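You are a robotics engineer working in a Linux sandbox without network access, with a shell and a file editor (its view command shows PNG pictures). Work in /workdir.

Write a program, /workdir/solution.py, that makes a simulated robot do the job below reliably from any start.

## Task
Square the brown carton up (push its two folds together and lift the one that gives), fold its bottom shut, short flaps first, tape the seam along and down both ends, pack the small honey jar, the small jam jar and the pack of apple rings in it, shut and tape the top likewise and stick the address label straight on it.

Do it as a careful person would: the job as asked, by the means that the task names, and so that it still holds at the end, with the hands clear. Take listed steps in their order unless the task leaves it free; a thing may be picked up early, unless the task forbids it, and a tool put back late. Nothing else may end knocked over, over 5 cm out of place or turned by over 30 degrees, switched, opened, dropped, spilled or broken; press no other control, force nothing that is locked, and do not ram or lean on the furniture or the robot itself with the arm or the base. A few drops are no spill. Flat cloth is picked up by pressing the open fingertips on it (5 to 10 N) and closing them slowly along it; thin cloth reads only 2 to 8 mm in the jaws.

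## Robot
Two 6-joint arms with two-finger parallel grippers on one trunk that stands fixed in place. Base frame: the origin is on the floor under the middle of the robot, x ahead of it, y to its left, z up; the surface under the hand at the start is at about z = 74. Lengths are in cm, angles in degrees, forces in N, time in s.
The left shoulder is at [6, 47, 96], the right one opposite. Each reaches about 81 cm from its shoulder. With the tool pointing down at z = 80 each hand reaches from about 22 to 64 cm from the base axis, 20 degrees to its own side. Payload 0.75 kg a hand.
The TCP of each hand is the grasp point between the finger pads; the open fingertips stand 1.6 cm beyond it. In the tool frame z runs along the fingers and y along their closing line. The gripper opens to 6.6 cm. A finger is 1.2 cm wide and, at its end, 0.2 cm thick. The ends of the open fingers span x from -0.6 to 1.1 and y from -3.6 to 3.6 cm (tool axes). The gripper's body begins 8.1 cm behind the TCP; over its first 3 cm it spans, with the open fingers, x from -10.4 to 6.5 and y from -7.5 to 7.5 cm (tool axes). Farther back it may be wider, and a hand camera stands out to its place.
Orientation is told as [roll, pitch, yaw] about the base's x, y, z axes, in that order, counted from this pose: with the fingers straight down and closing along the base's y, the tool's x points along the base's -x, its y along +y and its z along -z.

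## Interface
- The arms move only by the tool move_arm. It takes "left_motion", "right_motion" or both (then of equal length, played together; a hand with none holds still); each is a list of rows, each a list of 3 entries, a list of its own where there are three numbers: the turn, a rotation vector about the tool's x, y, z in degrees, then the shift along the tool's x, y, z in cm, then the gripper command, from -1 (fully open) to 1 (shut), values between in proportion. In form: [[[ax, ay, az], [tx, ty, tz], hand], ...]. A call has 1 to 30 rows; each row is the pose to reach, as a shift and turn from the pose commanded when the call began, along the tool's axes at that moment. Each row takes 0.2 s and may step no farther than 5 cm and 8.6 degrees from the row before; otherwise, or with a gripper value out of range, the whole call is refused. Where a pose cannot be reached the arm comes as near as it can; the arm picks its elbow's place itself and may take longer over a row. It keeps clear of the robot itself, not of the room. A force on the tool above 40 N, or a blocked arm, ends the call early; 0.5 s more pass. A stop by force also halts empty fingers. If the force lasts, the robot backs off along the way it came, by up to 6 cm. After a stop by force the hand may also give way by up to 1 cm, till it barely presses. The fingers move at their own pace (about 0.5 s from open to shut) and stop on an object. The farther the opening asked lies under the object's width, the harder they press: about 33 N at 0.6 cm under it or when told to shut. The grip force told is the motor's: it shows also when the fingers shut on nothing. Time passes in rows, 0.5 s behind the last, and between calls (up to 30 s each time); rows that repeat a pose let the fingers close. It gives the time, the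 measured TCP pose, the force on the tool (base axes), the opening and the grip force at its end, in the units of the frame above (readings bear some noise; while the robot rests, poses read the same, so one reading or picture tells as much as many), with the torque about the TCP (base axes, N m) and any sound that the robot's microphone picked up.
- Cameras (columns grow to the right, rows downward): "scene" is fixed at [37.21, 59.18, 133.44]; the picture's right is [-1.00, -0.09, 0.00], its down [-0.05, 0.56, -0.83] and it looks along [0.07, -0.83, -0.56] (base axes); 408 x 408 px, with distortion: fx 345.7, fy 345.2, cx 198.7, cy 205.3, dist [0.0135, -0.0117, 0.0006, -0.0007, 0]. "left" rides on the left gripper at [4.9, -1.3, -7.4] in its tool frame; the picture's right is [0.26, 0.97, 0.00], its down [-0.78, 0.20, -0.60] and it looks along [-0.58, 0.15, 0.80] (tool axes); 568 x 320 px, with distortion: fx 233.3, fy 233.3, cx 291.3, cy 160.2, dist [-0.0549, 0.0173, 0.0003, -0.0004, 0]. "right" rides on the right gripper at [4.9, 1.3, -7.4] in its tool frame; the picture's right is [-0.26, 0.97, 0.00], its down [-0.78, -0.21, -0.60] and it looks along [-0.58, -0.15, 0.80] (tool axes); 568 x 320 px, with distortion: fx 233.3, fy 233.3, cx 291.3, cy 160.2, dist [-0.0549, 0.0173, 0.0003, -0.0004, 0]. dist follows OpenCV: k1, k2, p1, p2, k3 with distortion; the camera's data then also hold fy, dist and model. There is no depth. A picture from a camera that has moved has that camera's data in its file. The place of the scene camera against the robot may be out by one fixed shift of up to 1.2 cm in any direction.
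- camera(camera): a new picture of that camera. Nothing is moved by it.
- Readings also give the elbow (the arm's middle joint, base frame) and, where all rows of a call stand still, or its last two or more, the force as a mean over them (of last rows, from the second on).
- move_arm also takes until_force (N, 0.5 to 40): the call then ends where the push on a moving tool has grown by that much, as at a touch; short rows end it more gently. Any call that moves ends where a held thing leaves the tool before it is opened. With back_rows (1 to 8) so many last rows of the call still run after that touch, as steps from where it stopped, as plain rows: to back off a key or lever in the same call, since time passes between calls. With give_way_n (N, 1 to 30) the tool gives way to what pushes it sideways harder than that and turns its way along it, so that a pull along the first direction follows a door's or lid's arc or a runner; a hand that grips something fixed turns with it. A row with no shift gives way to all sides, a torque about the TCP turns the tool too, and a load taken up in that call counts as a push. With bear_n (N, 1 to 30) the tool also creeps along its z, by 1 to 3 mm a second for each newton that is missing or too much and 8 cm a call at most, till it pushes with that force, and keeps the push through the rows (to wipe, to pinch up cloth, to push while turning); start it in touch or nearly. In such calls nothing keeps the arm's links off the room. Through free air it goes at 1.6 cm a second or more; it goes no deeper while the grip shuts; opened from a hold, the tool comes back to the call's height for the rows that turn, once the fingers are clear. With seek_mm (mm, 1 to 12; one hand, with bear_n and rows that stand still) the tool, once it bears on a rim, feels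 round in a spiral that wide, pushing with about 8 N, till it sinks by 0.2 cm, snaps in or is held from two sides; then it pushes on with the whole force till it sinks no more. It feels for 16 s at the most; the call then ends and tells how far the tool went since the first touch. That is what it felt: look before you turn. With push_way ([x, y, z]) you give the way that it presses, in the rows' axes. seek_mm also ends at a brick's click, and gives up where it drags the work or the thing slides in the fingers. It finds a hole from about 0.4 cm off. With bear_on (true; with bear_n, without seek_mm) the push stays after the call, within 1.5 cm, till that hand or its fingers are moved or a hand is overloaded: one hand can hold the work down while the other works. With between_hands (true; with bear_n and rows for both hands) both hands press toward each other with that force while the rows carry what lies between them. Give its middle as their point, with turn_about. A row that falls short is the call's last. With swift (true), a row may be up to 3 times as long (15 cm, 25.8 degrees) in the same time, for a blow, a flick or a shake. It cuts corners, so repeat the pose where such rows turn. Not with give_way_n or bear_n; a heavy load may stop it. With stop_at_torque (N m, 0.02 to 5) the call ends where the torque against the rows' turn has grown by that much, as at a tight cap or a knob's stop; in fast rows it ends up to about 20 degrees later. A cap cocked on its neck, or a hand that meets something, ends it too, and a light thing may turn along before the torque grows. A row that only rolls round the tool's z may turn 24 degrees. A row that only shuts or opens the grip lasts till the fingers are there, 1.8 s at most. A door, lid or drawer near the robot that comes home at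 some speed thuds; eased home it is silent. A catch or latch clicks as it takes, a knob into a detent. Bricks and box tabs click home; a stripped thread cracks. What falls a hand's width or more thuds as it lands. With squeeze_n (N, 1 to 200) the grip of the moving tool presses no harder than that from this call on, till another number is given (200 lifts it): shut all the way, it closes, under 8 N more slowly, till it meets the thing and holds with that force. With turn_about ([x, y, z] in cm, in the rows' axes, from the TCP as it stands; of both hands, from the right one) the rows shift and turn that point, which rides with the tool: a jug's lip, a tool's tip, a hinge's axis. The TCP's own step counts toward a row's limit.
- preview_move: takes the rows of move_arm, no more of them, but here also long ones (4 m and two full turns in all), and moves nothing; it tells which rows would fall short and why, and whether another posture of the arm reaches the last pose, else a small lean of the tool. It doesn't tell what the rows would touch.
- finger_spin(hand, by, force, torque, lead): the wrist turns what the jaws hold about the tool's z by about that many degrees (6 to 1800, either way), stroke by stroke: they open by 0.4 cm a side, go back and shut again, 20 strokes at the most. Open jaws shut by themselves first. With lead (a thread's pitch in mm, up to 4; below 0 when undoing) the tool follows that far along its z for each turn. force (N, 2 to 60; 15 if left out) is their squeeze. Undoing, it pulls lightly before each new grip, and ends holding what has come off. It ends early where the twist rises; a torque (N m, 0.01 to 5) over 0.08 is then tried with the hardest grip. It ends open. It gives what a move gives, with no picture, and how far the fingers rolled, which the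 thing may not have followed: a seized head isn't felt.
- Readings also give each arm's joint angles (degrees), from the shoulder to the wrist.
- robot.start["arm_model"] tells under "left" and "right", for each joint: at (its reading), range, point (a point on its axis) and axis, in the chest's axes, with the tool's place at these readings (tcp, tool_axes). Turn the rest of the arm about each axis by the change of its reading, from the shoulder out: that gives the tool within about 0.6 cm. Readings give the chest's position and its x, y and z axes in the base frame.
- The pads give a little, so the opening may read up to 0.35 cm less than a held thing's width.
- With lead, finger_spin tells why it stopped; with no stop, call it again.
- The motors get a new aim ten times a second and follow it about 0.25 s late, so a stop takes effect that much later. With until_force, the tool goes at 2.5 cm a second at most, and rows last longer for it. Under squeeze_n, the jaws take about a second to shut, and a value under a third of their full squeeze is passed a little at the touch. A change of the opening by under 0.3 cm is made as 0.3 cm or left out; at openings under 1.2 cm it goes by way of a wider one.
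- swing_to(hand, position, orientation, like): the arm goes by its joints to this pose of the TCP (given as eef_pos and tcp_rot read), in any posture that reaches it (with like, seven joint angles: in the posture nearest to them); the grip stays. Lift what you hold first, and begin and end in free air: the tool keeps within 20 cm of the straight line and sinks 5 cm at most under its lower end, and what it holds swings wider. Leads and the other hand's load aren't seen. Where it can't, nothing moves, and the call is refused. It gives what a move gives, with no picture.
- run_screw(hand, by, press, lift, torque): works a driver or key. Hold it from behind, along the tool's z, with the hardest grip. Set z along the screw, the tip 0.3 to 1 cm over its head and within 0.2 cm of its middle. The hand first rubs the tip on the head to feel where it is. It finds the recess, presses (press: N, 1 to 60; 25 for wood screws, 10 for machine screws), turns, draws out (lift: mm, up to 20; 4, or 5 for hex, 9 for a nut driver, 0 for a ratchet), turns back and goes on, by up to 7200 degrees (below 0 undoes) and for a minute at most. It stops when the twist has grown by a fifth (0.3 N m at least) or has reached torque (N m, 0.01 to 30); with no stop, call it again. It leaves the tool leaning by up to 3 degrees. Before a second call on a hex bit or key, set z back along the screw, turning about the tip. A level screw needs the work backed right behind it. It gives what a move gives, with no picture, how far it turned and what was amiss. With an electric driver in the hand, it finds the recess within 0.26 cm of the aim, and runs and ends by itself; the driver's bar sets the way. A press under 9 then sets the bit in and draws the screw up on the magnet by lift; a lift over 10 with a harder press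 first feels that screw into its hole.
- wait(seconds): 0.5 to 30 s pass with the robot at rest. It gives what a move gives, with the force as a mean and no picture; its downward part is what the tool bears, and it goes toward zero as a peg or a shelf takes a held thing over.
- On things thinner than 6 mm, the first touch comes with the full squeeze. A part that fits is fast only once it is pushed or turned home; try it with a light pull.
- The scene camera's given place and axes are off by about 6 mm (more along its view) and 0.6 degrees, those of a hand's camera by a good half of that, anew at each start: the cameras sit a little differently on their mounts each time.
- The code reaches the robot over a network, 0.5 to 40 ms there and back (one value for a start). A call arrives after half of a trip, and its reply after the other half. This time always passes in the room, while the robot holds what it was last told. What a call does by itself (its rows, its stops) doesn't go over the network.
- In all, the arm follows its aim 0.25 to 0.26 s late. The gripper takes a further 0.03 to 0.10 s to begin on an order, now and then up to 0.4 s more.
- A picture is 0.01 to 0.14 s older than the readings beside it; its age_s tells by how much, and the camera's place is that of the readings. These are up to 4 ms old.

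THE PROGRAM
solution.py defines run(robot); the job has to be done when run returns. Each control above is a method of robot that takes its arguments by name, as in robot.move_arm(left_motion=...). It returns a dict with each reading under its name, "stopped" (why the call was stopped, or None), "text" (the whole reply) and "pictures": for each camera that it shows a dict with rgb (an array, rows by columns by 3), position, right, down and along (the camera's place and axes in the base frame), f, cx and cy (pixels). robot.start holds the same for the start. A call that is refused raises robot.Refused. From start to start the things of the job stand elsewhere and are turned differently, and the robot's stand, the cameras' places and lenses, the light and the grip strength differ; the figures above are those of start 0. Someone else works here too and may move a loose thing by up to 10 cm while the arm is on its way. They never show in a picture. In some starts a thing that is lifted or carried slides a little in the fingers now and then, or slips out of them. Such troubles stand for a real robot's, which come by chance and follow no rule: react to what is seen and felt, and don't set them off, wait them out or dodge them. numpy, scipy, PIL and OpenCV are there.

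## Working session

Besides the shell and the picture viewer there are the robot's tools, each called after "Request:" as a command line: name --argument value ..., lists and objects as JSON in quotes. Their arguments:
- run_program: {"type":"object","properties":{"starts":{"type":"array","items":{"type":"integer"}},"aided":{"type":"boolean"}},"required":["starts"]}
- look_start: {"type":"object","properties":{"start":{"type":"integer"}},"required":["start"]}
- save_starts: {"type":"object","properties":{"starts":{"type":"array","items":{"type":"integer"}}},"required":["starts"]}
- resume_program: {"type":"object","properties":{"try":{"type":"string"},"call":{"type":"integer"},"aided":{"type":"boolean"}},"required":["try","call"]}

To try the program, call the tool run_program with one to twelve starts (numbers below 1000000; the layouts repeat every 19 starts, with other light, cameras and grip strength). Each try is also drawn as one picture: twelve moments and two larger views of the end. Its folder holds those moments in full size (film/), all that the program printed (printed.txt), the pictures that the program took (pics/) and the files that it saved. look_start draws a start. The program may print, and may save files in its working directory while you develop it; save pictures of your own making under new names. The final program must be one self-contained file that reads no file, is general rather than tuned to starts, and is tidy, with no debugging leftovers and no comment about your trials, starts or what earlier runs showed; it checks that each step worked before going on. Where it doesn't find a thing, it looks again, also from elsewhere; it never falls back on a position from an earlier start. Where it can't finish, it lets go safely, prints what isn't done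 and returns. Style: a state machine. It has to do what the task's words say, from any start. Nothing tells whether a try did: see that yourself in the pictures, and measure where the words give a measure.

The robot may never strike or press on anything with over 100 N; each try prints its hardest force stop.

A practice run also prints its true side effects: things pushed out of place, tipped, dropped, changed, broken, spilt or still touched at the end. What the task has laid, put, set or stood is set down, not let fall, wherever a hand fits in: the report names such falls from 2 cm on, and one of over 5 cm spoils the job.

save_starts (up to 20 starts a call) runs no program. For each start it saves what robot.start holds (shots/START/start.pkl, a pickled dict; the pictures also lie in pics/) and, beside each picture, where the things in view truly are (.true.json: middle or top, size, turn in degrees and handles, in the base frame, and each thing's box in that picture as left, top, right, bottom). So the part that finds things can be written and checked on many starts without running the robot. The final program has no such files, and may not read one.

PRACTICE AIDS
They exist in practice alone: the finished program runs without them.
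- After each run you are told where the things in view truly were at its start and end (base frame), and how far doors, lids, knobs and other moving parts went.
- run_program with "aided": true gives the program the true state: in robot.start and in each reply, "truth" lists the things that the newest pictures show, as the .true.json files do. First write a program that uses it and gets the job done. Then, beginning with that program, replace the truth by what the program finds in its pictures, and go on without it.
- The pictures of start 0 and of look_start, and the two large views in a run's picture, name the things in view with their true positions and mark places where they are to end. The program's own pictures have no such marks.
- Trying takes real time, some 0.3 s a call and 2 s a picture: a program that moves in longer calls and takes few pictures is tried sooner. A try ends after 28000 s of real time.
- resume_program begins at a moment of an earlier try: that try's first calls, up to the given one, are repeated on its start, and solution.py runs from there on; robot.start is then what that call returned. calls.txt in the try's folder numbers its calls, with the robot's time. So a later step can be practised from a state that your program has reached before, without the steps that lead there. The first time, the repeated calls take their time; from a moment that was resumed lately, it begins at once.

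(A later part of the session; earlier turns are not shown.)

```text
truly, at the start (base frame, cm): brown carton middle [50.6, -15.6, 74.2], turned -70.0 degrees; small honey jar middle [45.4, 9.5, 78.2], turned -89.0 degrees; brown carton inside top [46.7, -17.1, 81.3], turned -70.0 degrees; small jam jar middle [38.1, 9.4, 78.2], turned -89.0 degrees; pack of apple rings middle [30.7, 9.3, 78.3], turned -89.0 degrees; address label middle [57.6, 8.6, 81.5], turned -89.0 degrees; brown carton left bottom flap middle [42.1, -15.6, 74.8], turned to 0.0 degrees (shut 90.0, open 0.0); brown carton front bottom flap middle [42.8, -18.5, 74.2], turned to 0.0 degrees (shut 90.0, open 0.0); farm goods board middle [38.1, 9.4, 74.4], turned -89.0 degrees; brown carton left wall middle [49.6, -12.8, 74.8], turned to 2.0 degrees (shut 90.0, open 0.0); brown carton back bottom flap middle [47.6, -31.6, 75.1], turned to 0.0 degrees (shut 90.0, open 0.0); brown carton back wall middle [55.5, -28.7, 75.1], turned to 178.0 degrees (shut 90.0, open 0.0); brown carton left top flap middle [57.1, -10.0, 74.8], turned to 0.0 degrees (shut 90.0, open 0.0); brown carton front top flap middle [58.5, -12.7, 74.2], turned to 0.0 degrees (shut 90.0, open 0.0); brown carton back top flap middle [63.3, -25.8, 75.1], turned to 0.0 degrees (shut 90.0, open 0.0); label feeder middle [61.1, 8.6, 77.7], turned -89.0 degrees
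truly, at the end (base frame, cm): brown carton middle [44.4, -13.3, 79.0], turned -49.0 degrees; address label middle [41.4, -15.8, 84.0], turned -139.0 degrees; brown carton right top flap middle [43.3, -23.0, 83.4], turned to 90.0 degrees (shut 90.0, open 0.0); brown carton back top flap middle [36.3, -20.4, 83.8], turned to 90.2 degrees (shut 90.0, open 0.0); brown carton right wall middle [45.7, -25.7, 79.0], turned to 89.6 degrees (shut 90.0, open 0.0); brown carton back wall middle [33.6, -22.7, 79.0], turned to 90.4 degrees (shut 90.0, open 0.0); brown carton front top flap middle [41.7, -15.6, 83.8], turned to 90.3 degrees (shut 90.0, open 0.0); red tape gun middle [44.6, -55.0, 76.9], turned 9.0 degrees; brown carton left top flap middle [34.7, -13.0, 83.4], turned to 90.0 degrees (shut 90.0, open 0.0); brown carton left wall middle [32.4, -10.3, 79.0], turned to 89.6 degrees (shut 90.0, open 0.0)
truly, parts that move: brown carton left bottom flap turns from 90 (shut) to 0 (open) degrees: 0 at the start, -0.1 to 100.7 on the way, 89.7 at the end; brown carton front bottom flap turns from 90 (shut) to 0 (open) degrees: 0 at the start, 0 to 90.4 on the way, 90.1 at the end; brown carton left wall turns from 90 (shut) to 0 (open) degrees: 2 at the start, 2 to 135 on the way, 89.6 at the end; brown carton back bottom flap turns from 90 (shut) to 0 (open) degrees: 0 at the start, -1.5 to 90.3 on the way, 90 at the end; brown carton back wall turns from 90 (shut) to 0 (open) degrees: 178 at the start, 45 to 178 on the way, 90.4 at the end; brown carton left top flap turns from 90 (shut) to 0 (open) degrees: 0 at the start, -2.5 to 101.9 on the way, 90 at the end; brown carton front top flap turns from 90 (shut) to 0 (open) degrees: 0 at the start, -1 to 90.4 on the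 way, 90.3 at the end; brown carton back top flap turns from 90 (shut) to 0 (open) degrees: 0 at the start, 0 to 90.4 on the way, 90.2 at the end
put_in: stopped in row 5 (right hand): the held thing left the tool; the commanded pose is now the measured one
The label lies 0 degrees off the seam's direction.

start 407: the program ran to its end; ended at 1573 s after 1216 calls; force stops 0; side effects: parcel jam on the floor; picture: runs/086_start407/film.png
truly, at the start (base frame, cm): brown carton middle [49.6, -10.2, 74.2], turned -86.0 degrees; small honey jar middle [50.3, 12.1, 78.2], turned -80.0 degrees; brown carton inside top [45.4, -10.5, 81.3], turned -86.0 degrees; small jam jar middle [43.1, 10.9, 78.2], turned -80.0 degrees; pack of apple rings middle [35.8, 9.6, 78.3], turned -80.0 degrees; address label middle [62.7, 11.4, 81.5], turned -83.0 degrees; brown carton left bottom flap middle [41.4, -7.7, 74.8], turned to 0.0 degrees (shut 90.0, open 0.0); brown carton front bottom flap middle [41.2, -10.8, 74.2], turned to 0.0 degrees (shut 90.0, open 0.0); brown carton back bottom flap middle [42.2, -24.7, 75.1], turned to 0.0 degrees (shut 90.0, open 0.0); brown carton left wall middle [49.4, -7.2, 74.8], turned to 2.0 degrees (shut 90.0, open 0.0); brown carton back wall middle [50.5, -24.2, 75.1], turned to 178.0 degrees (shut 90.0, open 0.0)
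truly, at the end (base frame, cm): brown carton middle [44.0, -12.6, 79.0], turned -50.0 degrees; small honey jar middle [38.6, -11.5, 78.1], turned 88.0 degrees; pack of apple rings middle [35.8, 9.6, 78.3], turned -80.0 degrees; address label middle [62.7, 11.4, 81.5], turned -83.0 degrees; brown carton right top flap middle [45.0, -25.1, 87.0], turned to -0.0 degrees (shut 90.0, open 0.0); brown carton back top flap middle [33.0, -21.9, 87.4], turned to 0.4 degrees (shut 90.0, open 0.0); brown carton right wall middle [45.0, -25.1, 79.0], turned to 89.5 degrees (shut 90.0, open 0.0); red tape gun middle [52.4, -44.8, 76.9], turned 10.0 degrees; brown carton back wall middle [33.0, -21.9, 79.0], turned to 90.5 degrees (shut 90.0, open 0.0); brown carton front top flap middle [44.0, -12.6, 87.4], turned to -0.1 degrees (shut 90.0, open 0.0); brown carton right bottom flap middle [42.7, -22.4, 74.6], turned to 89.9 degrees (shut 90.0, open 0.0); brown carton left top flap middle [31.9, -9.5, 87.0], turned to 0.0 degrees (shut 90.0, open 0.0); brown carton back bottom flap middle [35.7, -19.6, 74.2], turned to 90.2 degrees (shut 90.0, open 0.0); brown carton front bottom flap middle [41.2, -14.9, 74.2], turned to 90.2 degrees (shut 90.0, open 0.0); brown carton left wall middle [31.9, -9.5, 79.0], turned to 89.5 degrees (shut 90.0, open 0.0); brown carton left bottom flap middle [34.2, -12.2, 74.6], turned to 89.8 degrees (shut 90.0, open 0.0)
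truly, parts that move: brown carton left bottom flap turns from 90 (shut) to 0 (open) degrees: 0 at the start, 0 to 101.8 on the way, 89.8 at the end; brown carton front bottom flap turns from 90 (shut) to 0 (open) degrees: 0 at the start, -0.3 to 90.3 on the way, 90.2 at the end; brown carton back bottom flap turns from 90 (shut) to 0 (open) degrees: 0 at the start, -1.5 to 90.4 on the way, 90.2 at the end; brown carton left wall turns from 90 (shut) to 0 (open) degrees: 2 at the start, 2 to 135 on the way, 89.5 at the end; brown carton back wall turns from 90 (shut) to 0 (open) degrees: 178 at the start, 45 to 178 on the way, 90.5 at the end; brown carton back top flap turns from 90 (shut) to 0 (open) degrees: 0 at the start, -0.9 to 3.2 on the way, 0.4 at the end; brown carton front top flap turns from 90 (shut) to 0 (open) degrees: 0 at the start, -1.2 to 3.4 on the way, -0.1 at the end; brown carton left top flap turns from 90 (shut) to 0 (open) degrees: 0 at the start, 0 to 0 on the way, 0 at the end
take_stock: not found: jam jar
find_good: the fallen jam jar is not found
find_good: the fallen jam jar is not found
find_good: the fallen jam jar is not found
find_good: the fallen jam jar is not found
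find_good: the fallen jam jar is not found
find_good: the fallen jam jar is not found
find_good: the fallen jam jar is not found
find_good: the fallen jam jar is not found
find_good: the fallen jam jar is not found
find_good: the fallen jam jar is not found
find_good: tried too often
Not finished: the goods are not all packed; its top is not taped shut; the label is not stuck on

start 408: the program ran to its end; ended at 1202 s after 792 calls; force stops 1, the hardest at 45 N; side effects: none; picture: runs/086_start408/film.png
truly, at the start (base frame, cm): brown carton middle [44.7, -21.6, 74.2], turned -103.0 degrees; small honey jar middle [46.3, 4.3, 78.2], turned -87.0 degrees; brown carton inside top [40.6, -20.7, 81.3], turned -103.0 degrees; small jam jar middle [39.0, 3.9, 78.2], turned -87.0 degrees; pack of apple rings middle [31.7, 3.6, 78.3], turned -87.0 degrees; address label middle [57.9, 2.1, 81.5], turned -116.0 degrees; brown carton back wall middle [41.7, -35.2, 75.1], turned to 178.0 degrees (shut 90.0, open 0.0); brown carton back top flap middle [49.8, -37.1, 75.1], turned to 0.0 degrees (shut 90.0, open 0.0); farm goods board middle [39.0, 3.9, 74.4], turned -87.0 degrees; brown carton back bottom flap middle [33.5, -33.4, 75.1], turned to 0.0 degrees (shut 90.0, open 0.0); red tape gun middle [45.7, -53.5, 76.9], turned -5.0 degrees; brown carton front top flap middle [52.9, -23.4, 74.2], turned to 0.0 degrees (shut 90.0, open 0.0); brown carton left wall middle [45.4, -18.7, 74.8], turned to 2.0 degrees (shut 90.0, open 0.0); brown carton left top flap middle [53.2, -20.4, 74.8], turned to 0.0 degrees (shut 90.0, open 0.0); brown carton front bottom flap middle [36.5, -19.7, 74.2], turned to 0.0 degrees (shut 90.0, open 0.0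); brown carton left bottom flap middle [37.6, -16.9, 74.8], turned to 0.0 degrees (shut 90.0, open 0.0)
truly, at the end (base frame, cm): brown carton middle [44.7, -13.0, 79.0], turned -49.0 degrees; address label middle [41.7, -15.6, 84.0], turned -138.0 degrees; brown carton right top flap middle [43.7, -22.7, 83.4], turned to 90.0 degrees (shut 90.0, open 0.0); brown carton back top flap middle [36.6, -20.2, 83.8], turned to 90.2 degrees (shut 90.0, open 0.0); brown carton right wall middle [46.0, -25.4, 79.0], turned to 89.6 degrees (shut 90.0, open 0.0); brown carton back wall middle [33.9, -22.5, 79.0], turned to 90.4 degrees (shut 90.0, open 0.0); brown carton front top flap middle [42.0, -15.4, 83.8], turned to 90.3 degrees (shut 90.0, open 0.0); red tape gun middle [46.7, -53.6, 76.9], turned -4.0 degrees; farm goods board middle [39.1, 3.8, 74.4], turned -87.0 degrees; brown carton left top flap middle [34.9, -12.8, 83.4], turned to 90.0 degrees (shut 90.0, open 0.0); label feeder middle [61.1, 0.5, 77.7], turned -116.0 degrees; brown carton left wall middle [32.6, -10.1, 79.0], turned to 89.6 degrees (shut 90.0, open 0.0)
truly, parts that move: brown carton back wall turns from 90 (shut) to 0 (open) degrees: 178 at the start, 45 to 178 on the way, 90.4 at the end; brown carton back top flap turns from 90 (shut) to 0 (open) degrees: 0 at the start, 0 to 90.4 on the way, 90.2 at the end; brown carton back bottom flap turns from 90 (shut) to 0 (open) degrees: 0 at the start, -1.6 to 90.4 on the way, 90 at the end; brown carton front top flap turns from 90 (shut) to 0 (open) degrees: 0 at the start, -1.4 to 90.4 on the way, 90.3 at the end; brown carton left wall turns from 90 (shut) to 0 (open) degrees: 2 at the start, 2 to 135 on the way, 89.6 at the end; brown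 carton left top flap turns from 90 (shut) to 0 (open) degrees: 0 at the start, -2.8 to 100.8 on the way, 90 at the end; brown carton front bottom flap turns from 90 (shut) to 0 (open) degrees: 0 at the start, 0 to 90.3 on the way, 90 at the end; brown carton left bottom flap turns from 90 (shut) to 0 (open) degrees: 0 at the start, -0.1 to 101.6 on the way, 89.7 at the end
hand_over: stopped in row 4 (left hand): the held thing left the tool; the commanded pose is now the measured one
The label lies 0 degrees off the seam's direction.

start 409: the program ran to its end; ended at 1165 s after 747 calls; force stops 0; side effects: none; picture: runs/086_start409/film.png
truly, at the start (base frame, cm): small honey jar middle [37.1, 23.2, 78.2], turned -23.0 degrees; brown carton inside top [47.3, -4.1, 81.3], turned -94.0 degrees; small jam jar middle [34.2, 16.5, 78.2], turned -23.0 degrees; pack of apple rings middle [31.3, 9.7, 78.3], turned -23.0 degrees; address label middle [53.9, 15.6, 81.5], turned -79.0 degrees; farm goods board middle [34.2, 16.5, 74.4], turned -23.0 degrees; label feeder middle [57.3, 16.3, 77.7], turned -79.0 degrees; brown carton front bottom flap middle [43.1, -3.8, 74.2], turned to 0.0 degrees (shut 90.0, open 0.0); brown carton back bottom flap middle [42.3, -17.8, 75.1], turned to 0.0 degrees (shut 90.0, open 0.0); brown carton left bottom flap middle [43.7, -0.8, 74.8], turned to 0.0 degrees (shut 90.0, open 0.0); brown carton left wall middle [51.7, -1.3, 74.8], turned to 2.0 degrees (shut 90.0, open 0.0); brown carton back wall middle [50.6, -18.3, 75.1], turned to 178.0 degrees (shut 90.0, open 0.0); brown carton left top flap middle [59.7, -1.8, 74.8], turned to 0.0 degrees (shut 90.0, open 0.0)
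truly, at the end (base frame, cm): brown carton middle [45.0, -12.2, 79.0], turned -49.0 degrees; address label middle [42.0, -14.8, 84.0], turned -138.0 degrees; brown carton right top flap middle [44.0, -22.0, 83.4], turned to 90.0 degrees (shut 90.0, open 0.0); red tape gun middle [44.6, -37.7, 76.9], turned 2.0 degrees; brown carton back top flap middle [36.9, -19.4, 83.8], turned to 90.2 degrees (shut 90.0, open 0.0); brown carton right wall middle [46.3, -24.6, 79.0], turned to 89.6 degrees (shut 90.0, open 0.0); brown carton back wall middle [34.2, -21.8, 79.0], turned to 90.4 degrees (shut 90.0, open 0.0); brown carton front top flap middle [42.3, -14.6, 83.8], turned to 90.3 degrees (shut 90.0, open 0.0); brown carton left top flap middle [35.2, -12.0, 83.4], turned to 90.0 degrees (shut 90.0, open 0.0); brown carton left wall middle [32.9, -9.4, 79.0], turned to 89.6 degrees (shut 90.0, open 0.0)
truly, parts that move: brown carton front bottom flap turns from 90 (shut) to 0 (open) degrees: 0 at the start, 0 to 90.4 on the way, 90.2 at the end; brown carton back bottom flap turns from 90 (shut) to 0 (open) degrees: 0 at the start, -1.5 to 90.3 on the way, 90 at the end; brown carton left bottom flap turns from 90 (shut) to 0 (open) degrees: 0 at the start, -0.1 to 106.7 on the way, 89.8 at the end; brown carton left wall turns from 90 (shut) to 0 (open) degrees: 2 at the start, 2 to 135 on the way, 89.6 at the end; brown carton back wall turns from 90 (shut) to 0 (open) degrees: 178 at the start, 45 to 178 on the way, 90.4 at the end; brown carton left top flap turns from 90 (shut) to 0 (open) degrees: 0 at the start, -2.1 to 104.2 on the way, 90 at the end; brown carton back top flap turns from 90 (shut) to 0 (open) degrees: 0 at the start, -0.9 to 90.4 on the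 way, 90.2 at the end; brown carton front top flap turns from 90 (shut) to 0 (open) degrees: 0 at the start, -1.1 to 90.4 on the way, 90.3 at the end
The label lies 1 degrees off the seam's direction.

start 410: the program ran to its end; ended at 552 s after 342 calls; force stops 6, the hardest at 52 N; side effects: parcel gun is still touched; picture: runs/086_start410/film.png
truly, at the start (base frame, cm): small honey jar middle [44.8, 21.6, 78.2], turned -119.0 degrees; brown carton inside top [46.0, -0.1, 81.3], turned -99.0 degrees; small jam jar middle [38.4, 25.1, 78.2], turned -119.0 degrees; pack of apple rings middle [31.9, 28.6, 78.3], turned -119.0 degrees; address label middle [57.1, 20.6, 81.5], turned -75.0 degrees; farm goods board middle [38.4, 25.1, 74.4], turned -119.0 degrees; brown carton back bottom flap middle [39.8, -13.3, 75.1], turned to 0.0 degrees (shut 90.0, open 0.0); brown carton front bottom flap middle [41.9, 0.6, 74.2], turned to 0.0 degrees (shut 90.0, open 0.0); brown carton left bottom flap middle [42.7, 3.5, 74.8], turned to 0.0 degrees (shut 90.0, open 0.0); label feeder middle [60.5, 21.5, 77.7], turned -75.0 degrees; brown carton back wall middle [48.1, -14.5, 75.1], turned to 178.0 degrees (shut 90.0, open 0.0); brown carton left wall middle [50.6, 2.3, 74.8], turned to 2.0 degrees (shut 90.0, open 0.0); brown carton back top flap middle [56.4, -15.8, 75.1], turned to 0.0 degrees (shut 90.0, open 0.0); brown carton left top flap middle [58.5, 1.1, 74.8], turned to 0.0 degrees (shut 90.0, open 0.0); brown carton front top flap middle [58.5, -1.9, 74.2], turned to 0.0 degrees (shut 90.0, open 0.0)
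truly, at the end (base frame, cm): brown carton middle [35.0, -23.2, 85.9], turned -57.0 degrees; small honey jar middle [44.8, 21.6, 78.2], turned -119.0 degrees; brown carton inside top [41.0, -19.3, 90.1], turned -57.0 degrees; small jam jar middle [38.4, 25.1, 78.2], turned -119.0 degrees; pack of apple rings middle [31.9, 28.6, 78.3], turned -119.0 degrees; address label middle [57.1, 20.6, 81.5], turned -75.0 degrees; red tape gun middle [48.7, -34.8, 94.2], turned 16.0 degrees; brown carton right bottom flap middle [44.6, -24.9, 90.5], turned to 86.8 degrees (shut 90.0, open 0.0); brown carton right wall middle [46.5, -27.9, 85.9], turned to 89.9 degrees (shut 90.0, open 0.0); brown carton front bottom flap middle [37.3, -21.7, 93.0], turned to 50.8 degrees (shut 90.0, open 0.0); brown carton right top flap middle [46.5, -27.9, 77.9], turned to -0.0 degrees (shut 90.0, open 0.0); brown carton back bottom flap middle [44.8, -16.9, 93.0], turned to 50.8 degrees (shut 90.0, open 0.0); brown carton back wall middle [47.1, -15.5, 85.9], turned to 90.1 degrees (shut 90.0, open 0.0); brown carton front top flap middle [34.9, -23.2, 77.5], turned to -1.2 degrees (shut 90.0, open 0.0); brown carton left bottom flap middle [37.5, -13.7, 90.5], turned to 86.8 degrees (shut 90.0, open 0.0); brown carton back top flap middle [47.0, -15.5, 77.5], turned to 1.4 degrees (shut 90.0, open 0.0)
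truly, parts that move: brown carton back bottom flap turns from 90 (shut) to 0 (open) degrees: 0 at the start, -1.5 to 90.3 on the way, 50.8 at the end; brown carton front bottom flap turns from 90 (shut) to 0 (open) degrees: 0 at the start, -0.9 to 90.4 on the way, 50.8 at the end; brown carton left bottom flap turns from 90 (shut) to 0 (open) degrees: 0 at the start, -0.1 to 106 on the way, 86.8 at the end; brown carton back wall turns from 90 (shut) to 0 (open) degrees: 178 at the start, 45 to 178 on the way, 90.1 at the end; brown carton left wall turns from 90 (shut) to 0 (open) degrees: 2 at the start, 2 to 135 on the way, 89.9 at the end; brown carton back top flap turns from 90 (shut) to 0 (open) degrees: 0 at the start, -0.4 to 5.1 on the way, 1.4 at the end; brown carton left top flap turns from 90 (shut) to 0 (open) degrees: 0 at the start, 0 to 0 on the way, 0 at the end; brown carton front top flap turns from 90 (shut) to 0 (open) degrees: 0 at the start, -4.3 to 1.4 on the way, -1.2 at the end
tape: stopped in row 9 (right hand): the arm was blocked; the commanded pose is now the measured one
return_gun: stopped in row 3 (right hand): the arm was blocked; the commanded pose is now the measured one
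return_gun: stopped in row 3 (right hand): the arm was blocked; the commanded pose is now the measured one
return_gun: stopped in row 2 (right hand): the arm was blocked (forearm on something outside); the commanded pose is now the measured one
return_gun: stopped in row 3 (right hand): the arm was blocked; the commanded pose is now the measured one
return_gun: stopped in row 3 (right hand): the arm was blocked; the commanded pose is now the measured one
return_gun: stopped in row 27 (right hand): the force on the tool passed its limit at 51 N (the readings are from after the stop); the commanded pose is now the measured one
return_gun: stopped in row 27 (right hand): the force on the tool passed its limit at 51 N (the readings are from after the stop); the commanded pose is now the measured one
return_gun: stopped in row 26 (right hand): the force on the tool passed its limit at 51 N (the readings are from after the stop); the commanded pose is now the measured one
return_gun: stopped in row 26 (right hand): the force on the tool passed its limit at 50 N (the readings are from after the stop); the commanded pose is now the measured one
return_gun: stopped in row 26 (right hand): the force on the tool passed its limit at 52 N (the readings are from after the stop); the commanded pose is now the measured one
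return_gun: tried too often
Not finished: its bottom is not taped shut; the goods are not all packed; its top is not taped shut; the label is not stuck on

start 411: the program ran to its end; ended at 1249 s after 829 calls; force stops 2, the hardest at 44 N; side effects: none; picture: runs/086_start411/film.png
truly, at the start (base frame, cm): brown carton middle [44.7, -15.8, 74.2], turned -116.0 degrees; small honey jar middle [31.9, 17.5, 78.2], turned 61.0 degrees; brown carton inside top [40.9, -13.9, 81.3], turned -116.0 degrees; small jam jar middle [38.3, 14.0, 78.2], turned 61.0 degrees; pack of apple rings middle [44.8, 10.4, 78.3], turned 61.0 degrees; address label middle [56.6, 9.3, 81.5], turned -87.0 degrees; farm goods board middle [38.3, 14.0, 74.4], turned 61.0 degrees; label feeder middle [60.1, 9.5, 77.7], turned -87.0 degrees; brown carton back bottom flap middle [31.1, -24.7, 75.1], turned to 0.0 degrees (shut 90.0, open 0.0); brown carton back wall middle [38.6, -28.4, 75.1], turned to 178.0 degrees (shut 90.0, open 0.0); brown carton right bottom flap middle [30.1, -27.6, 74.4], turned to -0.0 degrees (shut 90.0, open 0.0); brown carton front bottom flap middle [37.2, -12.1, 74.2], turned to 0.0 degrees (shut 90.0, open 0.0); brown carton left bottom flap middle [38.8, -9.6, 74.8], turned to 0.0 degrees (shut 90.0, open 0.0); brown carton right wall middle [37.3, -31.1, 74.4], turned to 2.0 degrees (shut 90.0, open 0.0); brown carton left wall middle [46.0, -13.0, 74.8], turned to 2.0 degrees (shut 90.0, open 0.0); brown carton back top flap middle [46.2, -32.0, 75.1], turned to 0.0 degrees (shut 90.0, open 0.0)
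truly, at the end (base frame, cm): brown carton middle [44.6, -13.1, 79.0], turned -50.0 degrees; address label middle [41.6, -15.8, 84.0], turned -138.0 degrees; farm goods board middle [38.3, 14.0, 74.4], turned 61.0 degrees; label feeder middle [60.1, 9.5, 77.7], turned -87.0 degrees; brown carton left top flap middle [34.9, -12.8, 83.4], turned to 90.0 degrees (shut 90.0, open 0.0); brown carton front top flap middle [41.9, -15.5, 83.8], turned to 90.3 degrees (shut 90.0, open 0.0); brown carton left wall middle [32.6, -10.1, 79.0], turned to 89.6 degrees (shut 90.0, open 0.0); brown carton right top flap middle [43.5, -22.9, 83.4], turned to 90.0 degrees (shut 90.0, open 0.0); brown carton back top flap middle [36.4, -20.2, 83.8], turned to 90.2 degrees (shut 90.0, open 0.0); brown carton right wall middle [45.8, -25.6, 79.0], turned to 89.6 degrees (shut 90.0, open 0.0); red tape gun middle [45.3, -49.1, 76.9], turned 0.0 degrees; brown carton back wall middle [33.7, -22.5, 79.0], turned to 90.4 degrees (shut 90.0, open 0.0)
truly, parts that move: brown carton back bottom flap turns from 90 (shut) to 0 (open) degrees: 0 at the start, -1.5 to 90.3 on the way, 90 at the end; brown carton back wall turns from 90 (shut) to 0 (open) degrees: 178 at the start, 45 to 178 on the way, 90.4 at the end; brown carton right bottom flap turns from 90 (shut) to 0 (open) degrees: -0 at the start, -0.1 to 103.4 on the way, 89.7 at the end; brown carton front bottom flap turns from 90 (shut) to 0 (open) degrees: 0 at the start, 0 to 90.4 on the way, 90 at the end; brown carton left bottom flap turns from 90 (shut) to 0 (open) degrees: 0 at the start, -0.1 to 106.4 on the way, 89.7 at the end; brown carton right wall turns from 90 (shut) to 0 (open) degrees: 2 at the start, 2 to 135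 on the way, 89.6 at the end; brown carton left wall turns from 90 (shut) to 0 (open) degrees: 2 at the start, 2 to 135 on the way, 89.6 at the end; brown carton back top flap turns from 90 (shut) to 0 (open) degrees: 0 at the start, -0.1 to 90.4 on the way, 90.2 at the end
align: stopped in row 7 (right hand): the force on the tool passed its limit at 44 N (the readings are from after the stop); the commanded pose is now the measured one
The label lies 1 degrees off the seam's direction.
```

```bash
cd /workdir; wc -l dev/src/*.py
```

```text
   149 dev/src/a_geometry.py
   338 dev/src/b_robot.py
   320 dev/src/c_vision.py
   136 dev/src/d_things.py
   147 dev/src/e_poses.py
   323 dev/src/f_bench.py
   962 dev/src/g_job.py
  2375 total
```

```bash
cd /workdir; ls runs/086_start407 runs/086_start410 | head -40; cat runs/086_start407/printed.txt; echo ------; cat runs/086_start410/printed.txt
```

```text
runs/086_start407:
calls.txt
film
film.png
pics
printed.txt
solution.py

runs/086_start410:
calls.txt
film
film.png
pics
printed.txt
solution.py
take_stock: not found: jam jar
find_good: the fallen jam jar is not found
find_good: the fallen jam jar is not found
find_good: the fallen jam jar is not found
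find_good: the fallen jam jar is not found
find_good: the fallen jam jar is not found
find_good: the fallen jam jar is not found
find_good: the fallen jam jar is not found
find_good: the fallen jam jar is not found
find_good: the fallen jam jar is not found
find_good: the fallen jam jar is not found
find_good: tried too often
Not finished: the goods are not all packed; its top is not taped shut; the label is not stuck on
------
tape: stopped in row 9 (right hand): the arm was blocked; the commanded pose is now the measured one
return_gun: stopped in row 3 (right hand): the arm was blocked; the commanded pose is now the measured one
return_gun: stopped in row 3 (right hand): the arm was blocked; the commanded pose is now the measured one
return_gun: stopped in row 2 (right hand): the arm was blocked (forearm on something outside); the commanded pose is now the measured one
return_gun: stopped in row 3 (right hand): the arm was blocked; the commanded pose is now the measured one
return_gun: stopped in row 3 (right hand): the arm was blocked; the commanded pose is now the measured one
return_gun: stopped in row 27 (right hand): the force on the tool passed its limit at 51 N (the readings are from after the stop); the commanded pose is now the measured one
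return_gun: stopped in row 27 (right hand): the force on the tool passed its limit at 51 N (the readings are from after the stop); the commanded pose is now the measured one
return_gun: stopped in row 26 (right hand): the force on the tool passed its limit at 51 N (the readings are from after the stop); the commanded pose is now the measured one
return_gun: stopped in row 26 (right hand): the force on the tool passed its limit at 50 N (the readings are from after the stop); the commanded pose is now the measured one
return_gun: stopped in row 26 (right hand): the force on the tool passed its limit at 52 N (the readings are from after the stop); the commanded pose is now the measured one
return_gun: tried too often
Not finished: its bottom is not taped shut; the goods are not all packed; its top is not taped shut; the label is not stuck on
```

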